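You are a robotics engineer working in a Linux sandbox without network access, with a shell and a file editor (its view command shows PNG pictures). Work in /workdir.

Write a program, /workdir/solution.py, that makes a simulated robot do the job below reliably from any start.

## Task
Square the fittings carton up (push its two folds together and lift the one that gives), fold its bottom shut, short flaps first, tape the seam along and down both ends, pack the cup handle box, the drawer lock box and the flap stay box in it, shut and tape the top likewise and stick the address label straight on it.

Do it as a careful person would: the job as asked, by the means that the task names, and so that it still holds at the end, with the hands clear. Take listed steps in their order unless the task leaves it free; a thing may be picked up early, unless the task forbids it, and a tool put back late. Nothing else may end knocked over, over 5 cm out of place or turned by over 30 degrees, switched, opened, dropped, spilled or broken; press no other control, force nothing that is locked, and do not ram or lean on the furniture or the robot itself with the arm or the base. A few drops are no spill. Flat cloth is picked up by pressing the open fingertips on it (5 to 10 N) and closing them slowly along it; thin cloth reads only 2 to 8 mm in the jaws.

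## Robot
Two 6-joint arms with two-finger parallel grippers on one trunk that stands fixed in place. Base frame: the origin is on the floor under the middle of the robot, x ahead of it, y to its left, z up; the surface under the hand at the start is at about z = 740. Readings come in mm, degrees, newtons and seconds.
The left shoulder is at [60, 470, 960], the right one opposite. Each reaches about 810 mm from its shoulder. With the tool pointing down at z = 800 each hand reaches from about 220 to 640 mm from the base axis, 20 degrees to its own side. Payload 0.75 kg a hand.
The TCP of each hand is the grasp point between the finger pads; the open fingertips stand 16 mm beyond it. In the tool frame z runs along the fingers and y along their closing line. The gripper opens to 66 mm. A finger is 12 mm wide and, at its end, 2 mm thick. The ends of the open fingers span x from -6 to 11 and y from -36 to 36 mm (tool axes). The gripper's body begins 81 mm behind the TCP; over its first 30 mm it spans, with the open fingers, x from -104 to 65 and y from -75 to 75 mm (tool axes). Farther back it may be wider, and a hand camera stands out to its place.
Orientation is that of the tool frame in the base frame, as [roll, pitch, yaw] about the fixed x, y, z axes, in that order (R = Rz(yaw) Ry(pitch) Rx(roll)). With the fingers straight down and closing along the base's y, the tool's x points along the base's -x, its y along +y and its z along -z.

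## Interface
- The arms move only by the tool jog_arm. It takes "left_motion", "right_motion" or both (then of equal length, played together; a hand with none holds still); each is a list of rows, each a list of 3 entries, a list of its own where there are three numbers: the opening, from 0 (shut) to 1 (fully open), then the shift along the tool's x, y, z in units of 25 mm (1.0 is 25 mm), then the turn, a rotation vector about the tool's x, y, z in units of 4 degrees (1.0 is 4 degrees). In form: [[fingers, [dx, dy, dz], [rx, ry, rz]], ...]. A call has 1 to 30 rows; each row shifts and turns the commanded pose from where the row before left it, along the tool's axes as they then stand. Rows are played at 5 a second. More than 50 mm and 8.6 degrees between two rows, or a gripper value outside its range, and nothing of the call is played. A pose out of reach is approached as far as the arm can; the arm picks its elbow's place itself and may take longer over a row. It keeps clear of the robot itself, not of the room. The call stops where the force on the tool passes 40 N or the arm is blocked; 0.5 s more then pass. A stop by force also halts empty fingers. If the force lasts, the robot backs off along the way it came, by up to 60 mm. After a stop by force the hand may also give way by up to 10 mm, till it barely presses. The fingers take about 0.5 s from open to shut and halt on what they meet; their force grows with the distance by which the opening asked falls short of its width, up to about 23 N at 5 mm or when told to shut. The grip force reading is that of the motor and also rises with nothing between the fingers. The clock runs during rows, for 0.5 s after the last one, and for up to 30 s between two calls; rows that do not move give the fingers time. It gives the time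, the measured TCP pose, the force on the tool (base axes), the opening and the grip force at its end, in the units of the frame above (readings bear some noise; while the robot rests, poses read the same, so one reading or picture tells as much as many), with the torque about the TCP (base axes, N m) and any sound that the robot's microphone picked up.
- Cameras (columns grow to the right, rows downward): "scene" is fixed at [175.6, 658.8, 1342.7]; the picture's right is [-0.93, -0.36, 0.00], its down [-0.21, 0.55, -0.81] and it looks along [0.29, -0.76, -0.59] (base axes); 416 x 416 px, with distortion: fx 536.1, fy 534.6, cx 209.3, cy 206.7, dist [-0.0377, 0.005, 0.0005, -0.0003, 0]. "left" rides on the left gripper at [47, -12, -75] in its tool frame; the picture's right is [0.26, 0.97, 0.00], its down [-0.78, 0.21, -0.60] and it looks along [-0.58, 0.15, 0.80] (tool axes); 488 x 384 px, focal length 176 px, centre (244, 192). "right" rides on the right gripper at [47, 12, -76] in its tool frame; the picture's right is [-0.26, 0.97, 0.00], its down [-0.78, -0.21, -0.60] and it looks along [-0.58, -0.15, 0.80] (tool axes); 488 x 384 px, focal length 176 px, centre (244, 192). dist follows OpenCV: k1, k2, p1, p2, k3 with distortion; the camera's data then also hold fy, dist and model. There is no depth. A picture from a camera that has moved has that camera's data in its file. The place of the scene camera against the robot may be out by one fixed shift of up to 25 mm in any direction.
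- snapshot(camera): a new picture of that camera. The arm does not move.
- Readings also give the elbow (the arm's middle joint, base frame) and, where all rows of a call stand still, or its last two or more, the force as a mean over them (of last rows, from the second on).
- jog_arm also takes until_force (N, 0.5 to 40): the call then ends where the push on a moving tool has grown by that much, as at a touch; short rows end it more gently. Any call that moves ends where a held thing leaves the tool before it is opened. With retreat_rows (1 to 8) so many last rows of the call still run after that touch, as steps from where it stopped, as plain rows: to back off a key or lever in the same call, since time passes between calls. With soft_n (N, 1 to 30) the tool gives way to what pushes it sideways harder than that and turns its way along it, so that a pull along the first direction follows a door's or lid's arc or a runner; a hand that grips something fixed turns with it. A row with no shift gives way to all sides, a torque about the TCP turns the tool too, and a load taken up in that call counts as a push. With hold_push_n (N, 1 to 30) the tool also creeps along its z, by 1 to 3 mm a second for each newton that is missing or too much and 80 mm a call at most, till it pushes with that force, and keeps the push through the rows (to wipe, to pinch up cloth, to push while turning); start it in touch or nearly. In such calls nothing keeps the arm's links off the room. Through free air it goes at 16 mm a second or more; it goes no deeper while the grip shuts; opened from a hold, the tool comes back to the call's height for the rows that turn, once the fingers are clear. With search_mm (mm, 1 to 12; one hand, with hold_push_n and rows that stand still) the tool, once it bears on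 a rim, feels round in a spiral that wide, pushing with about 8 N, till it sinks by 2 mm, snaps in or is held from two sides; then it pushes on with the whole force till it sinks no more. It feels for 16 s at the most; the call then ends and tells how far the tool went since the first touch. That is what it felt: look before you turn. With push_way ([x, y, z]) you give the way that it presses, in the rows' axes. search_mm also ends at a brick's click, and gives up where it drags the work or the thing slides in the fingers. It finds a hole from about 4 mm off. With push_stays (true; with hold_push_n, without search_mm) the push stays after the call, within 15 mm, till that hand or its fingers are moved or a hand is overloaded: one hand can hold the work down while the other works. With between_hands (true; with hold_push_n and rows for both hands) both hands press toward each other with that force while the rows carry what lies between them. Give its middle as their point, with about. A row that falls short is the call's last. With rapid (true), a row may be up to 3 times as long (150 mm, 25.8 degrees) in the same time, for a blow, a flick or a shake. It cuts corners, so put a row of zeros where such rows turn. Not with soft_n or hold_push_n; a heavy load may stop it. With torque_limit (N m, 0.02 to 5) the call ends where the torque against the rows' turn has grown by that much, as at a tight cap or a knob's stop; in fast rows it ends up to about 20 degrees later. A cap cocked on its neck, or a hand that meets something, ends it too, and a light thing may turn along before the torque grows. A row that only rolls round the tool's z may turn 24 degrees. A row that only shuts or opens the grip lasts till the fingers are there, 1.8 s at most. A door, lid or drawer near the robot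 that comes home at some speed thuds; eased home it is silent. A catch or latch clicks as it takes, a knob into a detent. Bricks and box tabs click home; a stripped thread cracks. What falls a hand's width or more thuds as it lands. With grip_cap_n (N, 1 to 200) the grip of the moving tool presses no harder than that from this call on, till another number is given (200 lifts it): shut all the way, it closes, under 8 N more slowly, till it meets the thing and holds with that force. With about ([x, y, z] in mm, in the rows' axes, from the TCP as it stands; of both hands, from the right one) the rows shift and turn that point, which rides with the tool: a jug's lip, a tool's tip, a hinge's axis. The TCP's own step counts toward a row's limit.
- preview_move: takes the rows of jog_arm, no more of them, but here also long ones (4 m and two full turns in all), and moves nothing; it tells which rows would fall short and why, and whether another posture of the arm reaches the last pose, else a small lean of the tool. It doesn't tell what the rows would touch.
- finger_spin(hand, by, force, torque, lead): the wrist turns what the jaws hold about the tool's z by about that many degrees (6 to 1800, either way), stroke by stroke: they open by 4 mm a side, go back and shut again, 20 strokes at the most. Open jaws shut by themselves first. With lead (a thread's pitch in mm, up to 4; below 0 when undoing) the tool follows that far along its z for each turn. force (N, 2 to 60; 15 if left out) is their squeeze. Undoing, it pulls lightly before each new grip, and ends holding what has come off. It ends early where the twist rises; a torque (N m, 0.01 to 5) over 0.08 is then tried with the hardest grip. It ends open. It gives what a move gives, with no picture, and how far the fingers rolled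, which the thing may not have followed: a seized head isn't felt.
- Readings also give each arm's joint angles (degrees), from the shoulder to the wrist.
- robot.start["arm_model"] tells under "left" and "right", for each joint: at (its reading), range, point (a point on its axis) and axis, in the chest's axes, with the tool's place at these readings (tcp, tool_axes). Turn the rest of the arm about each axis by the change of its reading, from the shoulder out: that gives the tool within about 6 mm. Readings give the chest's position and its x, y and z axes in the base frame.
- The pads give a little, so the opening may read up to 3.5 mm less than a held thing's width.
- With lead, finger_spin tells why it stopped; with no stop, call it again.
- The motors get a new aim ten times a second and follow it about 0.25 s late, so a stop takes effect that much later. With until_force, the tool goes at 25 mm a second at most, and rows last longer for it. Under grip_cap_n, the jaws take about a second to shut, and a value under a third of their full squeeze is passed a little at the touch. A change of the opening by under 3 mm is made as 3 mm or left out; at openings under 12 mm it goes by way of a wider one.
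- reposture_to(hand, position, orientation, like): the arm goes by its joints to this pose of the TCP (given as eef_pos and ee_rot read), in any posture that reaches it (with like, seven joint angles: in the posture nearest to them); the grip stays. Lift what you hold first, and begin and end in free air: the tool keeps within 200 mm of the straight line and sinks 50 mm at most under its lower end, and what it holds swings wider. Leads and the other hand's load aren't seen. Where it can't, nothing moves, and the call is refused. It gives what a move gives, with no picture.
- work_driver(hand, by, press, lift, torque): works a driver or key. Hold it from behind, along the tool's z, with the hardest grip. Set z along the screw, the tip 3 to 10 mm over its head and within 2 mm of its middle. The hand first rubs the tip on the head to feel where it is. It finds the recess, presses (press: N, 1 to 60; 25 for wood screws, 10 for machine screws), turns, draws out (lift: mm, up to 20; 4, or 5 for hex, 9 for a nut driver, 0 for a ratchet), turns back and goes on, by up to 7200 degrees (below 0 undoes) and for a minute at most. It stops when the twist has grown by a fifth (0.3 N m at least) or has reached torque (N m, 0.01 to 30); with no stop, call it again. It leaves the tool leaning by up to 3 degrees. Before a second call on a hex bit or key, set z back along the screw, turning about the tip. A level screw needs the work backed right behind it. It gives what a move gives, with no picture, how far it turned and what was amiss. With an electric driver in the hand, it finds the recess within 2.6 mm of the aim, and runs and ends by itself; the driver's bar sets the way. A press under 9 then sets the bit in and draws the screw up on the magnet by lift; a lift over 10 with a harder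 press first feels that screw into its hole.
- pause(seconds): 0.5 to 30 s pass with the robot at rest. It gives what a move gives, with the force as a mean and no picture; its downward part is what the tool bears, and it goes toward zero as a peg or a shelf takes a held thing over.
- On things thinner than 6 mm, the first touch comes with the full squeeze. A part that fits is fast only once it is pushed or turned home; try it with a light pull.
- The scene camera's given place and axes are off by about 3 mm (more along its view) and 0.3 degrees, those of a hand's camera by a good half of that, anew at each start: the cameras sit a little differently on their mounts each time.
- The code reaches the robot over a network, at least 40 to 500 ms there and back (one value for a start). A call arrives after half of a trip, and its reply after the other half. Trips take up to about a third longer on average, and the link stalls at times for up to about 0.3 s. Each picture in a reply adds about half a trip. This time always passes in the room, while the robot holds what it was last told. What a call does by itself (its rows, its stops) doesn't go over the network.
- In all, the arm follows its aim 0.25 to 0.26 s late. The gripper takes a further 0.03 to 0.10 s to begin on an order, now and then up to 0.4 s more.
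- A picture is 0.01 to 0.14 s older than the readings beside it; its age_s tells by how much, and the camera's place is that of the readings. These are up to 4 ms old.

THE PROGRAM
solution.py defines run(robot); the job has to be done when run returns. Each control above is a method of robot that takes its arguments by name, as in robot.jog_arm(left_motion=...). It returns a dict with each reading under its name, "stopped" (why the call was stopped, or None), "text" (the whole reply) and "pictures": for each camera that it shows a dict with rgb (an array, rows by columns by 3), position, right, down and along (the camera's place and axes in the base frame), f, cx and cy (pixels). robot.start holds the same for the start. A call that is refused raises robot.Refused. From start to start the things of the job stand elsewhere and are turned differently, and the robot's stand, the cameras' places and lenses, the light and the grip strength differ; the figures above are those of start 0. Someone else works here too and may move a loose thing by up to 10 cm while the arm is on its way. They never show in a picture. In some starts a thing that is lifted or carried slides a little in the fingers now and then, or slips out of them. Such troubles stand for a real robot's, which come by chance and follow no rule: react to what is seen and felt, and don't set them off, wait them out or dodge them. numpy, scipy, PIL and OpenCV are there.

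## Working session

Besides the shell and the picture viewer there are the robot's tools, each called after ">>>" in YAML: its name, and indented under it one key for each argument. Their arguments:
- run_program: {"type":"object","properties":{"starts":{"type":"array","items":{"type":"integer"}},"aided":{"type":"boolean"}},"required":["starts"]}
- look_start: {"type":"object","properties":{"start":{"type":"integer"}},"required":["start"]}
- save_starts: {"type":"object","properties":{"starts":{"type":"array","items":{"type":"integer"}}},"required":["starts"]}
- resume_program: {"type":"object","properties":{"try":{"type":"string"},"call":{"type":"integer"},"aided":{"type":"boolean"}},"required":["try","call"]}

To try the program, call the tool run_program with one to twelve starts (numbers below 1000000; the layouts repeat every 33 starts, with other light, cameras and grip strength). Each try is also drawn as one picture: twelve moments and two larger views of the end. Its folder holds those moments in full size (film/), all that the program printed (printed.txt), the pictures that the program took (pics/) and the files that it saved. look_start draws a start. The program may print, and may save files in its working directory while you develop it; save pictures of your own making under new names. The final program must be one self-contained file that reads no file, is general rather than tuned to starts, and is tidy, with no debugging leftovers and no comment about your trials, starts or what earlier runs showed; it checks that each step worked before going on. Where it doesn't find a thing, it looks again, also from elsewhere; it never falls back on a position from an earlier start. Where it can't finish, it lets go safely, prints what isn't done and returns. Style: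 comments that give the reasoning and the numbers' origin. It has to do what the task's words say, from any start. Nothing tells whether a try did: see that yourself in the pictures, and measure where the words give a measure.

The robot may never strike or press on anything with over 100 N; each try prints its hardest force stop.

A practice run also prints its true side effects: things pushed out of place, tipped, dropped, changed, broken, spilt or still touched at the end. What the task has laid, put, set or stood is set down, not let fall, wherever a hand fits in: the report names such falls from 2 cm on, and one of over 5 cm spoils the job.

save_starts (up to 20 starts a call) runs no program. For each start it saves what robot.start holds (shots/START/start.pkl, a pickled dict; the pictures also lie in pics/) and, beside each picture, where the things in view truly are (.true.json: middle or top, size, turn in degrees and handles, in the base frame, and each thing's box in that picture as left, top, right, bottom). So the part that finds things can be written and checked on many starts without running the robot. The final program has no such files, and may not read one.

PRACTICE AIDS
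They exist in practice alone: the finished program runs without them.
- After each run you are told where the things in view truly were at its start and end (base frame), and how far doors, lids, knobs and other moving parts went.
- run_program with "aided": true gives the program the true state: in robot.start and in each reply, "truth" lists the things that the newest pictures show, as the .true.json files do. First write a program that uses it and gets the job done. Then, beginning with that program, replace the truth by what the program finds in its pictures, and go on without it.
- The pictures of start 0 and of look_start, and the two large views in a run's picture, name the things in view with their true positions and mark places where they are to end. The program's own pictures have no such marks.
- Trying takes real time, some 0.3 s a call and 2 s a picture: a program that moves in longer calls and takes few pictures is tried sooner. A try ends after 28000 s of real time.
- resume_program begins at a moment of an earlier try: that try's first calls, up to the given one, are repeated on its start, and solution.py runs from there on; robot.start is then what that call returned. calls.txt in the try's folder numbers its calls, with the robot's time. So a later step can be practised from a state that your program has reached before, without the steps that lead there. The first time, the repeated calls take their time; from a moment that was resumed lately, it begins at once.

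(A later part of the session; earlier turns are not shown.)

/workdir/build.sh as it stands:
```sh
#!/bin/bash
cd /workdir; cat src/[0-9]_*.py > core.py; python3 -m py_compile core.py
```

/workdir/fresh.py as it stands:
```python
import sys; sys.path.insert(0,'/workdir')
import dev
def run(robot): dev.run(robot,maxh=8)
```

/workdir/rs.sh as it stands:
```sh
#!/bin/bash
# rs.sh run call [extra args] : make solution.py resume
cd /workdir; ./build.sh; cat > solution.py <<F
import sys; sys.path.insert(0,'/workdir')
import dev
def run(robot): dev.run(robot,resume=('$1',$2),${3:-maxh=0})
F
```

```bash
cd /workdir; cat runs/134_start274/log.txt | cut -c1-170; ./rs.sh 133_start274 176 "maxh=2,stop=('roll',)"
```

```text
== CP 159  t280
#160 t283 l [ 326  -23 1096] e[-2  2 12] F[-1  4 -2] o66 | r [ 471 -212 1096] e[ 0 -2  1] F[-6 -2 -3] o66
   find_carton [ 414.1 -103.7  139.9   93.8   88.     0.     0.     0.     0. ] agree 0.97 in[ 409 -102  911] -40 backB=-1 backW=93 frontB=-1 leftB=91 leftW=87 rightB=92 
== STEP fold_long_flaps
#163 t286 l [ 483  -22 1042] e[ 1  3 15] F[-6  4 -2] o0 | r [ 345 -186 1042] e[-2 -2  2] F[4 2 1] o0
#164 t288 l [483 -22 978] e[ 2  2 13] F[ 5 -4  0] o0 | r [ 345 -186  978] e[-4  1  2] F[ 1 -1  1] o0
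   still_there 1.0 agree 1.00 [ 1.3  0.9 -1.3]
#167 t291 l [466 -42 980] e[-1 -1 13] F[1 0 1] o0 | r [ 362 -166  980] e[ 2  1 -1] F[-3 -2  0] o0
#168 t292 l [466 -42 971] e[-1 -1 20] F[2 0 3] o0 | r [ 362 -166  980] e[ 2  1 -1] F[-2 -2  0] o0
#169 t294 l [466 -42 963] e[ 0  0 13] F[1 0 1] o0 | r [ 362 -166  980] e[3 1 0] F[-3 -2  0] o0
#170 t295 l [459 -50 965] e[0 1 6] F[-2  8  0] o0 | r [ 369 -157  979] e[ 3  0 -2] F[-5 -5  0] o0
#171 t296 l [454 -56 968] e[4 3 5] F[-1 10  0] o0 | r [ 374 -151  977] e[ 3  0 -1] F[-6 -5  2] o0
#172 t297 l [449 -63 967] e[ 0 -1  2] F[-2  8  2] o0 | r [ 380 -145  973] e[ 3 -1 -1] F[-6 -4  4] o0
#173 t299 l [442 -70 964] e[ 0 -2  0] F[4 4 6] o0 | r [ 386 -137  967] e[ 3 -1 -1] F[-5 -4  6] o0
#174 t300 l [437 -77 958] e[ 1 -1 -1] F[3 1 7] o0 | r [ 391 -131  959] e[ 4  0 -1] F[-4 -4  6] o0
#175 t302 l [432 -82 948] e[-3 -2 -8] F[2 2 6] o0 | r [ 396 -125  948] e[ 3  0 -2] F[-2 -2  6] o0
#176 t303 l [429 -86 936] e[-2 -1 -9] F[1 0 7] o0 | r [ 399 -122  936] e[ 3  0 -5] F[-2 -2  5] o0
#177 t305 l [428 -87 924] e[-2 -2  1] F[-1  3 15] o0 | r [ 400 -121  924] e[3 1 2] F[-1 -1 14] o0
#178 t308 l [464 -44 998] e[-1 -2  3] F[ 2 -1 -1] o0 | r [ 364 -163  998] e[2 0 0] F[2 1 0] o0
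== CP 178  t308
#179 t311 l [ 329  -19 1073] e[-2  0  0] F[ 0  0 -2] o66 | r [ 474 -207 1073] e[ 3 -1 -2] F[-5 -1 -3] o66
   find_carton [ 414.1 -105.   139.9   91.2   88.    47.6   46.7    0.     0. ] agree 0.98 in[ 409 -104  911] -40 backB=48 backW=91 frontB=48 frontT=2 leftB=91 leftW=89 r
== STEP tape
== stopped
```

>>> resume_program:
  try: "133_start274"
  call: 176
  aided: true

```text
start 274: the program ran to its end; ended at 526 s after 118 calls; force stops 0; side effects: none; picture: runs/135_start274/film.png
truly, at the start (base frame, mm): fittings carton middle [459.0, -52.0, 742.0], turned -78.0 degrees; cup handle box middle [440.0, 275.0, 761.0], turned -164.0 degrees; fittings carton inside top [416.0, -62.0, 818.0], turned -78.0 degrees; drawer lock box middle [477.0, 159.0, 760.0], turned 131.0 degrees; flap stay box middle [598.0, 137.0, 757.0], turned -45.0 degrees; address label middle [632.0, 284.0, 815.0], turned -55.0 degrees; fittings carton front bottom flap middle [372.0, -71.0, 742.0], turned to 0.0 degrees (shut 90.0, open 0.0); fittings carton left bottom flap middle [369.0, -36.0, 748.0], turned to 0.0 degrees (shut 90.0, open 0.0); fittings carton back bottom flap middle [403.0, -217.0, 751.0], turned to 0.0 degrees (shut 90.0, open 0.0); fittings carton left wall middle [452.0, -18.0, 748.0], turned to 2.0 degrees (shut 90.0, open 0.0); fittings carton right bottom flap middle [415.0, -251.0, 744.0], turned to -0.0 degrees (shut 90.0, open 0.0); fittings carton left top flap middle [535.0, 0.0, 748.0], turned to 0.0 degrees (shut 90.0, open 0.0); fittings carton back wall middle [490.0, -199.0, 751.0], turned to 178.0 degrees (shut 90.0, open 0.0); fittings carton right wall middle [498.0, -233.0, 744.0], turned to 2.0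 degrees (shut 90.0, open 0.0); fittings carton front top flap middle [546.0, -34.0, 742.0], turned to 0.0 degrees (shut 90.0, open 0.0); label feeder middle [654.0, 299.0, 777.0], turned -55.0 degrees
truly, at the end (base frame, mm): fittings carton middle [357.0, -184.0, 866.0], turned -44.0 degrees; cup handle box middle [440.0, 275.0, 761.0], turned -164.0 degrees; fittings carton inside top [410.0, -128.0, 911.0], turned -44.0 degrees; drawer lock box middle [362.0, 365.0, 760.0], turned -89.0 degrees; flap stay box middle [523.0, 203.0, 757.0], turned 0.0 degrees; address label middle [632.0, 284.0, 815.0], turned -55.0 degrees; fittings carton right bottom flap middle [467.0, -180.0, 912.0], turned to 92.1 degrees (shut 90.0, open 0.0); fittings carton left bottom flap middle [358.0, -80.0, 912.0], turned to 91.2 degrees (shut 90.0, open 0.0); fittings carton right wall middle [493.0, -208.0, 866.0], turned to 87.5 degrees (shut 90.0, open 0.0); fittings carton front bottom flap middle [383.0, -156.0, 917.0], turned to 90.3 degrees (shut 90.0, open 0.0); fittings carton left wall middle [332.0, -53.0, 866.0], turned to 87.5 degrees (shut 90.0, open 0.0); fittings carton back bottom flap middle [441.0, -104.0, 917.0], turned to 90.4 degrees (shut 90.0, open 0.0); fittings carton back wall middle [468.0, -77.0, 866.0], turned to 92.5 degrees (shut 90.0, open 0.0); fittings carton right top flap middle [493.0, -208.0, 781.0], turned to -0.0 degrees (shut 90.0, open 0.0); fittings carton front top flap middle [357.0, -184.0, 778.0], turned to -0.3 degrees (shut 90.0, open 0.0); red tape gun middle [485.0, -599.0, 769.0], turned 14.0 degrees
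truly, parts that move: fittings carton front bottom flap turns from 90 (shut) to 0 (open) degrees: 0 at the start, -1.4 to 90.4 on the way, 90.3 at the end; fittings carton left bottom flap turns from 90 (shut) to 0 (open) degrees: 0 at the start, 0 to 92 on the way, 91.2 at the end; fittings carton back bottom flap turns from 90 (shut) to 0 (open) degrees: 0 at the start, -1.4 to 90.5 on the way, 90.4 at the end; fittings carton left wall turns from 90 (shut) to 0 (open) degrees: 2 at the start, 2 to 87.5 on the way, 87.5 at the end; fittings carton right bottom flap turns from 90 (shut) to 0 (open) degrees: -0 at the start, -0 to 116.3 on the way, 92.1 at the end; fittings carton left top flap turns from 90 (shut) to 0 (open) degrees: 0 at the start, -0.1 to 0 on the way, -0.1 at the end; fittings carton back wall turns from 90 (shut) to 0 (open) degrees: 178 at the start, 92.5 to 178 on the way, 92.5 at the end; fittings carton right wall turns from 90 (shut) to 0 (open) degrees: 2 at the start, 2 to 87.5 on the way, 87.5 at the end
```

```bash
cd /workdir; grep "STEP\|HITCH\|find_carton\|tape_seen" runs/135_start274/log.txt | cut -c1-190; cp tmp/cand_C.py solution.py
```

```text
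   find_carton [465.8 -54.6 139.   95.3  88.    1.4  39.4   0.    0. ] agree 0.97 in[462 -55 911] -41 backB=40 backW=93 frontB=2 leftB=91 leftW=87 rightB=92 rightW=87
   find_carton [468.3 -57.7 139.1  91.7  88.    1.8  40.4   0.    0. ] agree 0.98 in[462 -55 911] -41 backB=40 backW=93 frontB=2 leftB=91 leftW=87 rightB=92 rightW=87
== STEP fold_long_flaps
   find_carton [ 407.4 -107.   137.6   94.7   88.     1.8   38.4    0.     0. ] agree 0.98 in[ 403 -106  911] -42 backB=40 backW=93 frontB=1 leftB=91 leftW=87 rightB=92 rightW=87
== STEP fold_long_flaps
   find_carton [431.3 -89.1 135.   93.7  88.   40.1  51.3   0.    0. ] agree 0.98 in[426 -87 911] -45 backB=53 backW=93 frontB=41 leftB=92 leftW=87 rightB=94 rightW=87
== STEP tape
   find_carton [ 414.4 -130.8  135.7   93.6   88.    42.2   51.8    0.     0. ] agree 0.98 in[ 409 -128  911] -44 backB=53 backW=93 frontB=41 frontT=1 leftB=92 leftW=87 rightB=94 rightW=87
== STEP tape
   find_carton [ 415.  -130.   136.4   93.6   88.    90.    90.     0.     0. ] agree 0.98 in[ 410 -128  911] -44 backB=90 backT=7 backW=92 frontB=90 leftB=91 leftW=88 rightB=92 rightW=88
   tape_seen [1. 1. 1.] agree 0.98 true [398.0, -639.0, 769.0] 14.0 0
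   tape_seen [1. 1. 1.] agree 0.98 true [398.0, -639.0, 769.0] 14.0 0
== STEP roll
```

```bash
cd /workdir; ./build.sh; cp core.py tmp/cand_D.py; cp fresh.py solution.py
```

```text
(no output)
```

>>> run_program:
  starts: [248,249,252,253,257,258,259,260,263,264,265,307]
  aided: true

```text
start 248: the program ran to its end; ended at 1247 s after 594 calls; force stops 0; side effects: none; picture: runs/136_start248/film.png
truly, at the start (base frame, mm): cup handle box middle [355.0, 75.0, 761.0], turned -61.0 degrees; fittings carton inside top [424.0, -217.0, 818.0], turned -84.0 degrees; drawer lock box middle [402.0, 218.0, 760.0], turned 18.0 degrees; flap stay box middle [406.0, -50.0, 757.0], turned -16.0 degrees; address label middle [465.0, 73.0, 815.0], turned -77.0 degrees; fittings carton back bottom flap middle [397.0, -371.0, 751.0], turned to 0.0 degrees (shut 90.0, open 0.0); fittings carton back wall middle [485.0, -361.0, 751.0], turned to 178.0 degrees (shut 90.0, open 0.0); fittings carton front bottom flap middle [380.0, -222.0, 742.0], turned to 0.0 degrees (shut 90.0, open 0.0); fittings carton left bottom flap middle [381.0, -187.0, 748.0], turned to 0.0 degrees (shut 90.0, open 0.0); fittings carton left wall middle [465.0, -177.0, 748.0], turned to 2.0 degrees (shut 90.0, open 0.0); fittings carton back top flap middle [573.0, -352.0, 751.0], turned to 0.0 degrees (shut 90.0, open 0.0); fittings carton front top flap middle [557.0, -203.0, 742.0], turned to 0.0 degrees (shut 90.0, open 0.0); fittings carton left top flap middle [549.0, -168.0, 748.0], turned to 0.0 degrees (shut 90.0, open 0.0); red tape gun middle [476.0, -571.0, 769.0], turned 2.0 degrees; label feeder middle [490.0, 79.0, 777.0], turned -77.0 degrees; leaflet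 middle [786.0, -192.0, 873.0], turned -84.0 degrees
truly, at the end (base frame, mm): fittings carton middle [420.0, -74.0, 792.0], turned -40.0 degrees; address label middle [388.0, -98.0, 845.0], turned -131.0 degrees; red tape gun middle [471.0, -572.0, 769.0], turned 2.0 degrees; fittings carton back top flap middle [348.0, -165.0, 843.0], turned to 90.1 degrees (shut 90.0, open 0.0); fittings carton back wall middle [323.0, -194.0, 792.0], turned to 91.6 degrees (shut 90.0, open 0.0); fittings carton right wall middle [457.0, -206.0, 792.0], turned to 88.4 degrees (shut 90.0, open 0.0); label feeder middle [490.0, 79.0, 777.0], turned -77.0 degrees; fittings carton front top flap middle [395.0, -103.0, 843.0], turned to 90.3 degrees (shut 90.0, open 0.0); fittings carton left top flap middle [316.0, -86.0, 837.0], turned to 93.1 degrees (shut 90.0, open 0.0); fittings carton left wall middle [286.0, -62.0, 792.0], turned to 88.4 degrees (shut 90.0, open 0.0)
truly, parts that move: fittings carton back bottom flap turns from 90 (shut) to 0 (open) degrees: 0 at the start, 0 to 90.5 on the way, 90 at the end; fittings carton back wall turns from 90 (shut) to 0 (open) degrees: 178 at the start, 45 to 178 on the way, 91.6 at the end; fittings carton front bottom flap turns from 90 (shut) to 0 (open) degrees: 0 at the start, -6 to 90.6 on the way, 90 at the end; fittings carton left bottom flap turns from 90 (shut) to 0 (open) degrees: 0 at the start, 0 to 160.8 on the way, 89.7 at the end; fittings carton left wall turns from 90 (shut) to 0 (open) degrees: 2 at the start, 2 to 135 on the way, 88.4 at the end; fittings carton back top flap turns from 90 (shut) to 0 (open) degrees: 0 at the start, -1.2 to 90.5 on the way, 90.1 at the end; fittings carton front top flap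 turns from 90 (shut) to 0 (open) degrees: 0 at the start, -0.6 to 90.5 on the way, 90.3 at the end; fittings carton left top flap turns from 90 (shut) to 0 (open) degrees: 0 at the start, 0 to 165 on the way, 93.1 at the end

start 249: the program ran to its end; ended at 1275 s after 658 calls; force stops 0; side effects: none; picture: runs/136_start249/film.png
truly, at the start (base frame, mm): cup handle box middle [370.0, 116.0, 761.0], turned -81.0 degrees; fittings carton inside top [344.0, -254.0, 818.0], turned -75.0 degrees; drawer lock box middle [334.0, -8.0, 760.0], turned 155.0 degrees; flap stay box middle [490.0, -24.0, 757.0], turned -139.0 degrees; address label middle [538.0, 107.0, 815.0], turned -87.0 degrees; fittings carton left wall middle [378.0, -209.0, 748.0], turned to 2.0 degrees (shut 90.0, open 0.0); fittings carton front bottom flap middle [301.0, -265.0, 742.0], turned to 0.0 degrees (shut 90.0, open 0.0); fittings carton left bottom flap middle [296.0, -230.0, 748.0], turned to 0.0 degrees (shut 90.0, open 0.0); fittings carton back wall middle [425.0, -388.0, 751.0], turned to 178.0 degrees (shut 90.0, open 0.0); fittings carton back bottom flap middle [339.0, -410.0, 751.0], turned to 0.0 degrees (shut 90.0, open 0.0); fittings carton left top flap middle [461.0, -187.0, 748.0], turned to 0.0 degrees (shut 90.0, open 0.0); fittings carton front top flap middle [473.0, -220.0, 742.0], turned to 0.0 degrees (shut 90.0, open 0.0); fittings carton right wall middle [434.0, -422.0, 744.0], turned to 2.0 degrees (shut 90.0, open 0.0); fittings carton back top flap middle [511.0, -365.0, 751.0], turned to 0.0 degrees (shut 90.0, open 0.0); fittings carton right bottom flap middle [352.0, -443.0, 744.0], turned to -0.0 degrees (shut 90.0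, open 0.0); fittings carton right top flap middle [516.0, -400.0, 744.0], turned to -0.0 degrees (shut 90.0, open 0.0)
truly, at the end (base frame, mm): fittings carton middle [423.0, -68.0, 792.0], turned -40.0 degrees; address label middle [386.0, -98.0, 845.0], turned -129.0 degrees; red tape gun middle [455.0, -573.0, 769.0], turned -1.0 degrees; fittings carton back top flap middle [353.0, -160.0, 843.0], turned to 90.1 degrees (shut 90.0, open 0.0); fittings carton back wall middle [328.0, -189.0, 792.0], turned to 91.7 degrees (shut 90.0, open 0.0); fittings carton right wall middle [462.0, -200.0, 792.0], turned to 88.3 degrees (shut 90.0, open 0.0); fittings carton front top flap middle [399.0, -98.0, 843.0], turned to 90.4 degrees (shut 90.0, open 0.0); fittings carton left top flap middle [319.0, -81.0, 837.0], turned to 92.8 degrees (shut 90.0, open 0.0); label feeder middle [563.0, 108.0, 777.0], turned -88.0 degrees; fittings carton left wall middle [289.0, -58.0, 792.0], turned to 88.3 degrees (shut 90.0, open 0.0)
truly, parts that move: fittings carton left wall turns from 90 (shut) to 0 (open) degrees: 2 at the start, 2 to 135 on the way, 88.3 at the end; fittings carton front bottom flap turns from 90 (shut) to 0 (open) degrees: 0 at the start, -3.4 to 90.5 on the way, 90 at the end; fittings carton left bottom flap turns from 90 (shut) to 0 (open) degrees: 0 at the start, 0 to 161.2 on the way, 89.7 at the end; fittings carton back wall turns from 90 (shut) to 0 (open) degrees: 178 at the start, 45 to 178 on the way, 91.7 at the end; fittings carton back bottom flap turns from 90 (shut) to 0 (open) degrees: 0 at the start, -1.5 to 90.6 on the way, 90 at the end; fittings carton left top flap turns from 90 (shut) to 0 (open) degrees: 0 at the start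, 0 to 164 on the way, 92.8 at the end; fittings carton front top flap turns from 90 (shut) to 0 (open) degrees: 0 at the start, 0 to 90.5 on the way, 90.4 at the end; fittings carton right wall turns from 90 (shut) to 0 (open) degrees: 2 at the start, 2 to 135 on the way, 88.3 at the end
pack: the thing has left the fingers

start 252: the program ran to its end; ended at 1183 s after 687 calls; force stops 0; side effects: none; picture: runs/136_start252/film.png
truly, at the start (base frame, mm): fittings carton middle [461.0, -251.0, 742.0], turned -87.0 degrees; cup handle box middle [518.0, -74.0, 761.0], turned 162.0 degrees; fittings carton inside top [416.0, -253.0, 818.0], turned -87.0 degrees; drawer lock box middle [328.0, 165.0, 760.0], turned 32.0 degrees; flap stay box middle [279.0, -36.0, 757.0], turned 8.0 degrees; address label middle [515.0, 50.0, 815.0], turned -87.0 degrees; fittings carton back bottom flap middle [380.0, -405.0, 751.0], turned to 0.0 degrees (shut 90.0, open 0.0); fittings carton back wall middle [469.0, -400.0, 751.0], turned to 178.0 degrees (shut 90.0, open 0.0); fittings carton front bottom flap middle [372.0, -255.0, 742.0], turned to 0.0 degrees (shut 90.0, open 0.0); fittings carton right bottom flap middle [386.0, -440.0, 744.0], turned to -0.0 degrees (shut 90.0, open 0.0); fittings carton left bottom flap middle [374.0, -220.0, 748.0], turned to 0.0 degrees (shut 90.0, open 0.0); fittings carton right wall middle [471.0, -435.0, 744.0], turned to 2.0 degrees (shut 90.0, open 0.0); fittings carton left wall middle [459.0, -215.0, 748.0], turned to 2.0 degrees (shut 90.0, open 0.0); label feeder middle [541.0, 51.0, 777.0], turned -87.0 degrees; fittings carton back top flap middle [557.0, -395.0, 751.0], turned to 0.0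 degrees (shut 90.0, open 0.0); fittings carton right top flap middle [555.0, -431.0, 744.0], turned to -0.0 degrees (shut 90.0, open 0.0)
truly, at the end (base frame, mm): fittings carton middle [427.0, -66.0, 792.0], turned -41.0 degrees; address label middle [393.0, -90.0, 845.0], turned -131.0 degrees; red tape gun middle [462.0, -606.0, 769.0], turned 10.0 degrees; fittings carton back top flap middle [350.0, -152.0, 843.0], turned to 90.0 degrees (shut 90.0, open 0.0); fittings carton back wall middle [325.0, -181.0, 792.0], turned to 89.7 degrees (shut 90.0, open 0.0); fittings carton right top flap middle [432.0, -172.0, 839.0], turned to 90.2 degrees (shut 90.0, open 0.0); fittings carton right wall middle [460.0, -197.0, 792.0], turned to 90.3 degrees (shut 90.0, open 0.0); fittings carton front top flap middle [402.0, -95.0, 843.0], turned to 90.2 degrees (shut 90.0, open 0.0); fittings carton left top flap middle [320.0, -75.0, 839.0], turned to 89.9 degrees (shut 90.0, open 0.0); label feeder middle [541.0, 51.0, 777.0], turned -87.0 degrees; fittings carton left wall middle [292.0, -50.0, 792.0], turned to 90.3 degrees (shut 90.0, open 0.0)
truly, parts that move: fittings carton back bottom flap turns from 90 (shut) to 0 (open) degrees: 0 at the start, -1.6 to 90.3 on the way, 90 at the end; fittings carton back wall turns from 90 (shut) to 0 (open) degrees: 178 at the start, 45 to 178 on the way, 89.7 at the end; fittings carton front bottom flap turns from 90 (shut) to 0 (open) degrees: 0 at the start, -2.3 to 90.3 on the way, 90 at the end; fittings carton right bottom flap turns from 90 (shut) to 0 (open) degrees: -0 at the start, -0 to 159.7 on the way, 89.7 at the end; fittings carton left bottom flap turns from 90 (shut) to 0 (open) degrees: 0 at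 the start, 0 to 156 on the way, 89.7 at the end; fittings carton right wall turns from 90 (shut) to 0 (open) degrees: 2 at the start, 2 to 135 on the way, 90.3 at the end; fittings carton left wall turns from 90 (shut) to 0 (open) degrees: 2 at the start, 2 to 135 on the way, 90.3 at the end; fittings carton back top flap turns from 90 (shut) to 0 (open) degrees: 0 at the start, -1.2 to 90.3 on the way, 90 at the end
pack: the flap stay box isn't in the jaws
pack: the thing has left the fingers
fold long flaps: the carton has been moved

start 253: the program ran to its end; ended at 1154 s after 570 calls; force stops 0; side effects: none; picture: runs/136_start253/film.png
truly, at the start (base frame, mm): fittings carton middle [368.0, -184.0, 742.0], turned -86.0 degrees; cup handle box middle [527.0, 257.0, 761.0], turned 59.0 degrees; fittings carton inside top [323.0, -187.0, 818.0], turned -86.0 degrees; drawer lock box middle [317.0, 35.0, 760.0], turned 43.0 degrees; flap stay box middle [353.0, 280.0, 757.0], turned 11.0 degrees; address label middle [460.0, 52.0, 815.0], turned -91.0 degrees; fittings carton left wall middle [365.0, -149.0, 748.0], turned to 2.0 degrees (shut 90.0, open 0.0); fittings carton left bottom flap middle [281.0, -156.0, 748.0], turned to 0.0 degrees (shut 90.0, open 0.0); fittings carton left top flap middle [450.0, -142.0, 748.0], turned to 0.0 degrees (shut 90.0, open 0.0); fittings carton front bottom flap middle [279.0, -191.0, 742.0], turned to 0.0 degrees (shut 90.0, open 0.0); fittings carton front top flap middle [457.0, -177.0, 742.0], turned to 0.0 degrees (shut 90.0, open 0.0); fittings carton back wall middle [380.0, -333.0, 751.0], turned to 178.0 degrees (shut 90.0, open 0.0); fittings carton back bottom flap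 middle [291.0, -340.0, 751.0], turned to 0.0 degrees (shut 90.0, open 0.0); fittings carton back top flap middle [468.0, -327.0, 751.0], turned to 0.0 degrees (shut 90.0, open 0.0); label feeder middle [486.0, 52.0, 777.0], turned -91.0 degrees; leaflet middle [746.0, -207.0, 873.0], turned -101.0 degrees
truly, at the end (base frame, mm): fittings carton middle [425.0, -69.0, 792.0], turned -38.0 degrees; address label middle [395.0, -92.0, 845.0], turned -127.0 degrees; red tape gun middle [464.0, -538.0, 769.0], turned 7.0 degrees; fittings carton back top flap middle [352.0, -158.0, 843.0], turned to 89.9 degrees (shut 90.0, open 0.0); fittings carton back wall middle [328.0, -188.0, 792.0], turned to 89.3 degrees (shut 90.0, open 0.0); fittings carton right wall middle [464.0, -198.0, 792.0], turned to 90.7 degrees (shut 90.0, open 0.0); fittings carton front top flap middle [401.0, -99.0, 843.0], turned to 90.3 degrees (shut 90.0, open 0.0); fittings carton left top flap middle [318.0, -83.0, 839.0], turned to 90.0 degrees (shut 90.0, open 0.0); label feeder middle [486.0, 52.0, 777.0], turned -91.0 degrees
truly, parts that move: fittings carton left wall turns from 90 (shut) to 0 (open) degrees: 2 at the start, 2 to 135 on the way, 90.7 at the end; fittings carton left bottom flap turns from 90 (shut) to 0 (open) degrees: 0 at the start, 0 to 159.1 on the way, 89.7 at the end; fittings carton left top flap turns from 90 (shut) to 0 (open) degrees: 0 at the start, 0 to 159.6 on the way, 90 at the end; fittings carton front bottom flap turns from 90 (shut) to 0 (open) degrees: 0 at the start, -4.1 to 90.3 on the way, 90 at the end; fittings carton front top flap turns from 90 (shut) to 0 (open) degrees: 0 at the start, -0.3 to 90.3 on the way, 90.3 at the end; fittings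 carton back wall turns from 90 (shut) to 0 (open) degrees: 178 at the start, 45 to 178 on the way, 89.3 at the end; fittings carton back bottom flap turns from 90 (shut) to 0 (open) degrees: 0 at the start, -1.5 to 90.3 on the way, 90 at the end; fittings carton back top flap turns from 90 (shut) to 0 (open) degrees: 0 at the start, -1.2 to 90.3 on the way, 89.9 at the end

start 257: the program ran to its end; ended at 1341 s after 765 calls; force stops 0; side effects: none; picture: runs/136_start257/film.png
truly, at the start (base frame, mm): cup handle box middle [363.0, 191.0, 761.0], turned -86.0 degrees; fittings carton inside top [398.0, -162.0, 818.0], turned -101.0 degrees; drawer lock box middle [253.0, 61.0, 760.0], turned -75.0 degrees; flap stay box middle [379.0, 70.0, 757.0], turned -146.0 degrees; address label middle [473.0, 221.0, 815.0], turned -110.0 degrees; fittings carton left bottom flap middle [366.0, -120.0, 748.0], turned to 0.0 degrees (shut 90.0, open 0.0); fittings carton front bottom flap middle [355.0, -154.0, 742.0], turned to 0.0 degrees (shut 90.0, open 0.0); fittings carton left wall middle [449.0, -136.0, 748.0], turned to 2.0 degrees (shut 90.0, open 0.0); fittings carton back bottom flap middle [326.0, -301.0, 751.0], turned to 0.0 degrees (shut 90.0, open 0.0); fittings carton back wall middle [413.0, -318.0, 751.0], turned to 178.0 degrees (shut 90.0, open 0.0); fittings carton left top flap middle [532.0, -153.0, 748.0], turned to 0.0 degrees (shut 90.0, open 0.0); fittings carton right bottom flap middle [323.0, -336.0, 744.0], turned to -0.0 degrees (shut 90.0, open 0.0); fittings carton front top flap middle [529.0, -188.0, 742.0], turned to 0.0 degrees (shut 90.0, open 0.0); fittings carton right wall middle [407.0, -352.0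, 744.0], turned to 2.0 degrees (shut 90.0, open 0.0); fittings carton back top flap middle [501.0, -335.0, 751.0], turned to 0.0 degrees (shut 90.0, open 0.0); label feeder middle [498.0, 212.0, 777.0], turned -110.0 degrees
truly, at the end (base frame, mm): fittings carton middle [428.0, -93.0, 792.0], turned -42.0 degrees; address label middle [392.0, -119.0, 845.0], turned -132.0 degrees; red tape gun middle [420.0, -607.0, 769.0], turned 0.0 degrees; label feeder middle [498.0, 212.0, 777.0], turned -110.0 degrees; fittings carton back top flap middle [351.0, -179.0, 843.0], turned to 90.1 degrees (shut 90.0, open 0.0); fittings carton back wall middle [325.0, -208.0, 792.0], turned to 90.7 degrees (shut 90.0, open 0.0); fittings carton right top flap middle [431.0, -200.0, 838.0], turned to 92.4 degrees (shut 90.0, open 0.0); fittings carton right wall middle [459.0, -226.0, 792.0], turned to 89.3 degrees (shut 90.0, open 0.0); fittings carton front top flap middle [402.0, -121.0, 843.0], turned to 90.4 degrees (shut 90.0, open 0.0); fittings carton left top flap middle [322.0, -101.0, 838.0], turned to 91.3 degrees (shut 90.0, open 0.0); fittings carton left wall middle [294.0, -75.0, 792.0], turned to 89.3 degrees (shut 90.0, open 0.0)
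truly, parts that move: fittings carton left bottom flap turns from 90 (shut) to 0 (open) degrees: 0 at the start, 0 to 164.5 on the way, 89.7 at the end; fittings carton front bottom flap turns from 90 (shut) to 0 (open) degrees: 0 at the start, -3.5 to 90.5 on the way, 90 at the end; fittings carton left wall turns from 90 (shut) to 0 (open) degrees: 2 at the start, 2 to 135 on the way, 89.3 at the end; fittings carton back bottom flap turns from 90 (shut) to 0 (open) degrees: 0 at the start, -1.5 to 90.4 on the way, 90 at the end; fittings carton back wall turns from 90 (shut) to 0 (open) degrees: 178 at the start, 45 to 178 on the way, 90.7 at the end; fittings carton left top flap turns from 90 (shut) to 0 (open) degrees: 0 at the start, 0 to 163.3 on the way, 91.3 at the end; fittings carton right bottom flap turns from 90 (shut) to 0 (open) degrees: -0 at the start, -0 to 163.5 on the way, 89.7 at the end; fittings carton front top flap turns from 90 (shut) to 0 (open) degrees: 0 at the start, -0.5 to 90.4 on the way, 90.4 at the end
tape: the thing has left the fingers
tape: the thing has left the fingers

start 258: the program ran to its end; ended at 1030 s after 576 calls; force stops 0; side effects: none; picture: runs/136_start258/film.png
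truly, at the start (base frame, mm): fittings carton middle [380.0, -155.0, 742.0], turned -90.0 degrees; cup handle box middle [277.0, 168.0, 761.0], turned 119.0 degrees; fittings carton inside top [335.0, -155.0, 818.0], turned -90.0 degrees; drawer lock box middle [398.0, 225.0, 760.0], turned -78.0 degrees; flap stay box middle [404.0, 70.0, 757.0], turned -167.0 degrees; address label middle [505.0, 140.0, 815.0], turned -90.0 degrees; fittings carton left bottom flap middle [295.0, -120.0, 748.0], turned to 0.0 degrees (shut 90.0, open 0.0); fittings carton left wall middle [380.0, -120.0, 748.0], turned to 2.0 degrees (shut 90.0, open 0.0); fittings carton front bottom flap middle [291.0, -155.0, 742.0], turned to 0.0 degrees (shut 90.0, open 0.0); fittings carton left top flap middle [465.0, -120.0, 748.0], turned to 0.0 degrees (shut 90.0, open 0.0); fittings carton back bottom flap middle [291.0, -305.0, 751.0], turned to 0.0 degrees (shut 90.0, open 0.0); fittings carton front top flap middle [469.0, -155.0, 742.0], turned to 0.0 degrees (shut 90.0, open 0.0); fittings carton back wall middle [380.0, -305.0, 751.0], turned to 178.0 degrees (shut 90.0, open 0.0); fittings carton back top flap middle [469.0, -305.0, 751.0], turned to 0.0 degrees (shut 90.0, open 0.0); label feeder middle [531.0, 140.0, 777.0], turned -90.0 degrees
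truly, at the end (base frame, mm): fittings carton middle [427.0, -70.0, 792.0], turned -40.0 degrees; address label middle [392.0, -94.0, 845.0], turned -129.0 degrees; red tape gun middle [393.0, -567.0, 769.0], turned 11.0 degrees; fittings carton back top flap middle [354.0, -160.0, 843.0], turned to 90.1 degrees (shut 90.0, open 0.0); fittings carton back wall middle [329.0, -189.0, 792.0], turned to 90.5 degrees (shut 90.0, open 0.0); fittings carton right wall middle [464.0, -202.0, 792.0], turned to 89.5 degrees (shut 90.0, open 0.0); label feeder middle [531.0, 140.0, 777.0], turned -90.0 degrees; fittings carton front top flap middle [402.0, -100.0, 843.0], turned to 90.4 degrees (shut 90.0, open 0.0); fittings carton left top flap middle [322.0, -82.0, 838.0], turned to 92.3 degrees (shut 90.0, open 0.0); fittings carton left wall middle [292.0, -58.0, 792.0], turned to 89.5 degrees (shut 90.0, open 0.0)
truly, parts that move: fittings carton left bottom flap turns from 90 (shut) to 0 (open) degrees: 0 at the start, 0 to 164.6 on the way, 89.7 at the end; fittings carton left wall turns from 90 (shut) to 0 (open) degrees: 2 at the start, 2 to 135 on the way, 89.5 at the end; fittings carton front bottom flap turns from 90 (shut) to 0 (open) degrees: 0 at the start, -4.3 to 90.5 on the way, 90 at the end; fittings carton left top flap turns from 90 (shut) to 0 (open) degrees: 0 at the start, 0 to 162.2 on the way, 92.3 at the end; fittings carton back bottom flap turns from 90 (shut) to 0 (open) degrees: 0 at the start, 0 to 90.5 on the way, 90 at the end; fittings carton front top flap turns from 90 (shut) to 0 (open) degrees: 0 at the start, -0.1 to 90.5 on the way, 90.4 at the end; fittings carton back wall turns from 90 (shut) to 0 (open) degrees: 178 at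 the start, 45 to 178 on the way, 90.5 at the end; fittings carton back top flap turns from 90 (shut) to 0 (open) degrees: 0 at the start, -1.7 to 90.5 on the way, 90.1 at the end

start 259: the program ran to its end; ended at 1287 s after 720 calls; force stops 0; side effects: none; picture: runs/136_start259/film.png
truly, at the start (base frame, mm): fittings carton middle [340.0, -164.0, 742.0], turned -72.0 degrees; cup handle box middle [301.0, 233.0, 761.0], turned 107.0 degrees; fittings carton inside top [298.0, -178.0, 818.0], turned -72.0 degrees; drawer lock box middle [361.0, 8.0, 760.0], turned 176.0 degrees; flap stay box middle [536.0, -19.0, 757.0], turned -111.0 degrees; address label middle [465.0, 164.0, 815.0], turned -92.0 degrees; label feeder middle [491.0, 163.0, 777.0], turned -92.0 degrees; fittings carton back wall middle [388.0, -306.0, 751.0], turned to 178.0 degrees (shut 90.0, open 0.0); fittings carton left top flap middle [409.0, -104.0, 748.0], turned to 0.0 degrees (shut 90.0, open 0.0); fittings carton back bottom flap middle [303.0, -334.0, 751.0], turned to 0.0 degrees (shut 90.0, open 0.0); fittings carton left wall middle [329.0, -131.0, 748.0], turned to 2.0 degrees (shut 90.0, open 0.0); fittings carton front bottom flap middle [256.0, -192.0, 742.0], turned to 0.0 degrees (shut 90.0, open 0.0); fittings carton back top flap middle [472.0, -278.0, 751.0], turned to 0.0 degrees (shut 90.0, open 0.0); fittings carton left bottom flap middle [248.0, -158.0, 748.0], turned to 0.0 degrees (shut 90.0, open 0.0); fittings carton front top flap middle [424.0, -136.0, 742.0], turned to 0.0 degrees (shut 90.0, open 0.0); leaflet middle [750.0, -297.0, 873.0], turned -91.0 degrees
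truly, at the end (base frame, mm): fittings carton middle [427.0, -55.0, 792.0], turned -40.0 degrees; address label middle [394.0, -79.0, 845.0], turned -129.0 degrees; red tape gun middle [455.0, -600.0, 769.0], turned -9.0 degrees; label feeder middle [491.0, 163.0, 777.0], turned -92.0 degrees; fittings carton back top flap middle [353.0, -143.0, 843.0], turned to 90.0 degrees (shut 90.0, open 0.0); fittings carton back wall middle [328.0, -172.0, 792.0], turned to 90.2 degrees (shut 90.0, open 0.0); fittings carton right top flap middle [434.0, -161.0, 838.0], turned to 91.3 degrees (shut 90.0, open 0.0); fittings carton right wall middle [463.0, -186.0, 792.0], turned to 89.8 degrees (shut 90.0, open 0.0); fittings carton front top flap middle [403.0, -84.0, 843.0], turned to 90.2 degrees (shut 90.0, open 0.0); fittings carton left top flap middle [322.0, -66.0, 839.0], turned to 89.9 degrees (shut 90.0, open 0.0); fittings carton left wall middle [292.0, -41.0, 792.0], turned to 89.8 degrees (shut 90.0, open 0.0)
truly, parts that move: fittings carton back wall turns from 90 (shut) to 0 (open) degrees: 178 at the start, 45 to 178 on the way, 90.2 at the end; fittings carton left top flap turns from 90 (shut) to 0 (open) degrees: 0 at the start, 0 to 161.6 on the way, 89.9 at the end; fittings carton back bottom flap turns from 90 (shut) to 0 (open) degrees: 0 at the start, -1.5 to 90.3 on the way, 90 at the end; fittings carton left wall turns from 90 (shut) to 0 (open) degrees: 2 at the start, 2 to 135 on the way, 89.8 at the end; fittings carton front bottom flap turns from 90 (shut) to 0 (open) degrees: 0 at the start, -2.9 to 90.3 on the way, 90 at the end; fittings carton back top flap turns from 90 (shut) to 0 (open) degrees: 0 at the start, -1.3 to 90.4 on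 the way, 90 at the end; fittings carton left bottom flap turns from 90 (shut) to 0 (open) degrees: 0 at the start, 0 to 160.1 on the way, 89.7 at the end; fittings carton front top flap turns from 90 (shut) to 0 (open) degrees: 0 at the start, 0 to 90.4 on the way, 90.2 at the end
pack: the flap stay box has been moved
pack: the thing has left the fingers
tape: the thing has left the fingers
tape: the thing has left the fingers

start 260: the program ran to its end; ended at 1186 s after 660 calls; force stops 0; side effects: none; picture: runs/136_start260/film.png
truly, at the start (base frame, mm): cup handle box middle [353.0, 236.0, 761.0], turned 88.0 degrees; fittings carton inside top [464.0, -176.0, 818.0], turned -133.0 degrees; drawer lock box middle [356.0, 62.0, 760.0], turned -110.0 degrees; flap stay box middle [569.0, 4.0, 757.0], turned 168.0 degrees; address label middle [623.0, 165.0, 815.0], turned -72.0 degrees; fittings carton back bottom flap middle [330.0, -256.0, 751.0], turned to 0.0 degrees (shut 90.0, open 0.0); fittings carton back wall middle [395.0, -316.0, 751.0], turned to 178.0 degrees (shut 90.0, open 0.0); fittings carton front bottom flap middle [431.0, -146.0, 742.0], turned to 0.0 degrees (shut 90.0, open 0.0); fittings carton left bottom flap middle [458.0, -122.0, 748.0], turned to 0.0 degrees (shut 90.0, open 0.0); fittings carton left wall middle [520.0, -180.0, 748.0], turned to 2.0 degrees (shut 90.0, open 0.0); fittings carton back top flap middle [460.0, -376.0, 751.0], turned to 0.0 degrees (shut 90.0, open 0.0); fittings carton front top flap middle [562.0, -266.0, 742.0], turned to 0.0 degrees (shut 90.0, open 0.0); fittings carton left top flap middle [583.0, -237.0, 748.0], turned to 0.0 degrees (shut 90.0, open 0.0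); label feeder middle [648.0, 172.0, 777.0], turned -72.0 degrees; red tape gun middle [489.0, -565.0, 769.0], turned 23.0 degrees
truly, at the end (base frame, mm): fittings carton middle [427.0, -68.0, 792.0], turned -43.0 degrees; address label middle [395.0, -98.0, 845.0], turned -134.0 degrees; red tape gun middle [493.0, -567.0, 769.0], turned 22.0 degrees; fittings carton back top flap middle [351.0, -155.0, 843.0], turned to 89.9 degrees (shut 90.0, open 0.0); fittings carton right top flap middle [428.0, -176.0, 839.0], turned to 89.9 degrees (shut 90.0, open 0.0); fittings carton back wall middle [324.0, -182.0, 792.0], turned to 91.8 degrees (shut 90.0, open 0.0); fittings carton right wall middle [457.0, -202.0, 792.0], turned to 88.2 degrees (shut 90.0, open 0.0); fittings carton front top flap middle [401.0, -95.0, 843.0], turned to 90.0 degrees (shut 90.0, open 0.0); fittings carton left top flap middle [323.0, -74.0, 837.0], turned to 93.4 degrees (shut 90.0, open 0.0); fittings carton left wall middle [294.0, -48.0, 792.0], turned to 88.2 degrees (shut 90.0, open 0.0); label feeder middle [648.0, 172.0, 777.0], turned -73.0 degrees
truly, parts that move: fittings carton back bottom flap turns from 90 (shut) to 0 (open) degrees: 0 at the start, -1.5 to 90.4 on the way, 90 at the end; fittings carton back wall turns from 90 (shut) to 0 (open) degrees: 178 at the start, 45 to 178 on the way, 91.8 at the end; fittings carton front bottom flap turns from 90 (shut) to 0 (open) degrees: 0 at the start, -1.5 to 90.4 on the way, 90 at the end; fittings carton left bottom flap turns from 90 (shut) to 0 (open) degrees: 0 at the start, 0 to 160.1 on the way, 89.7 at the end; fittings carton left wall turns from 90 (shut) to 0 (open) degrees: 2 at the start, 2 to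 135 on the way, 88.2 at the end; fittings carton back top flap turns from 90 (shut) to 0 (open) degrees: 0 at the start, -2 to 90.4 on the way, 89.9 at the end; fittings carton front top flap turns from 90 (shut) to 0 (open) degrees: 0 at the start, 0 to 90.4 on the way, 90 at the end; fittings carton left top flap turns from 90 (shut) to 0 (open) degrees: 0 at the start, 0 to 161 on the way, 93.4 at the end
pack: the carton has been moved
tape: the tape gun has slid too far in the jaws

start 263: the program ran to its end; ended at 1203 s after 673 calls; force stops 0; side effects: none; picture: runs/136_start263/film.png
truly, at the start (base frame, mm): fittings carton middle [408.0, -115.0, 742.0], turned -73.0 degrees; cup handle box middle [443.0, 323.0, 761.0], turned 175.0 degrees; fittings carton inside top [366.0, -129.0, 818.0], turned -73.0 degrees; drawer lock box middle [297.0, 88.0, 760.0], turned -71.0 degrees; flap stay box middle [397.0, 94.0, 757.0], turned -91.0 degrees; address label middle [512.0, 178.0, 815.0], turned -61.0 degrees; label feeder middle [534.0, 190.0, 777.0], turned -61.0 degrees; fittings carton left bottom flap middle [317.0, -107.0, 748.0], turned to 0.0 degrees (shut 90.0, open 0.0); fittings carton front bottom flap middle [323.0, -142.0, 742.0], turned to 0.0 degrees (shut 90.0, open 0.0); fittings carton left wall middle [398.0, -82.0, 748.0], turned to 2.0 degrees (shut 90.0, open 0.0); fittings carton left top flap middle [479.0, -56.0, 748.0], turned to 0.0 degrees (shut 90.0, open 0.0); fittings carton front top flap middle [493.0, -89.0, 742.0], turned to 0.0 degrees (shut 90.0, open 0.0); fittings carton back bottom flap middle [368.0, -285.0, 751.0], turned to 0.0 degrees (shut 90.0, open 0.0); fittings carton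 back wall middle [453.0, -258.0, 751.0], turned to 178.0 degrees (shut 90.0, open 0.0); fittings carton right bottom flap middle [383.0, -317.0, 744.0], turned to -0.0 degrees (shut 90.0, open 0.0); fittings carton right wall middle [464.0, -292.0, 744.0], turned to 2.0 degrees (shut 90.0, open 0.0)
truly, at the end (base frame, mm): fittings carton middle [422.0, -64.0, 792.0], turned -39.0 degrees; address label middle [391.0, -92.0, 846.0], turned -130.0 degrees; fittings carton back top flap middle [352.0, -156.0, 843.0], turned to 90.0 degrees (shut 90.0, open 0.0); fittings carton back wall middle [328.0, -186.0, 792.0], turned to 91.7 degrees (shut 90.0, open 0.0); fittings carton right top flap middle [431.0, -173.0, 839.0], turned to 90.9 degrees (shut 90.0, open 0.0); label feeder middle [534.0, 190.0, 777.0], turned -61.0 degrees; fittings carton right wall middle [461.0, -196.0, 792.0], turned to 88.3 degrees (shut 90.0, open 0.0); red tape gun middle [549.0, -546.0, 769.0], turned 4.0 degrees; fittings carton front top flap middle [398.0, -94.0, 843.0], turned to 90.3 degrees (shut 90.0, open 0.0); fittings carton left top flap middle [319.0, -78.0, 839.0], turned to 90.3 degrees (shut 90.0, open 0.0); fittings carton left wall middle [288.0, -54.0, 792.0], turned to 88.3 degrees (shut 90.0, open 0.0)
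truly, parts that move: fittings carton left bottom flap turns from 90 (shut) to 0 (open) degrees: 0 at the start, 0 to 163 on the way, 89.7 at the end; fittings carton front bottom flap turns from 90 (shut) to 0 (open) degrees: 0 at the start, -3.5 to 90.4 on the way, 90 at the end; fittings carton left wall turns from 90 (shut) to 0 (open) degrees: 2 at the start, 2 to 135 on the way, 88.3 at the end; fittings carton left top flap turns from 90 (shut) to 0 (open) degrees: 0 at the start, 0 to 163.8 on the way, 90.3 at the end; fittings carton front top flap turns from 90 (shut) to 0 (open) degrees: 0 at the start, -0.1 to 90.4 on the way, 90.3 at the end; fittings carton back bottom flap turns from 90 (shut) to 0 (open) degrees: 0 at the start, -1.5 to 90.4 on the way, 90 at the end; fittings carton back wall turns from 90 (shut) to 0 (open) degrees: 178 at the start, 45 to 178 on the way, 91.7 at the end; fittings carton right bottom flap turns from 90 (shut) to 0 (open) degrees: -0 at the start, -0 to 162.9 on the way, 89.7 at the end
pack: the thing has left the fingers
tape: the tape gun has slid too far in the jaws
tape: the thing has left the fingers

start 264: the program ran to its end; ended at 1184 s after 602 calls; force stops 0; side effects: none; picture: runs/136_start264/film.png
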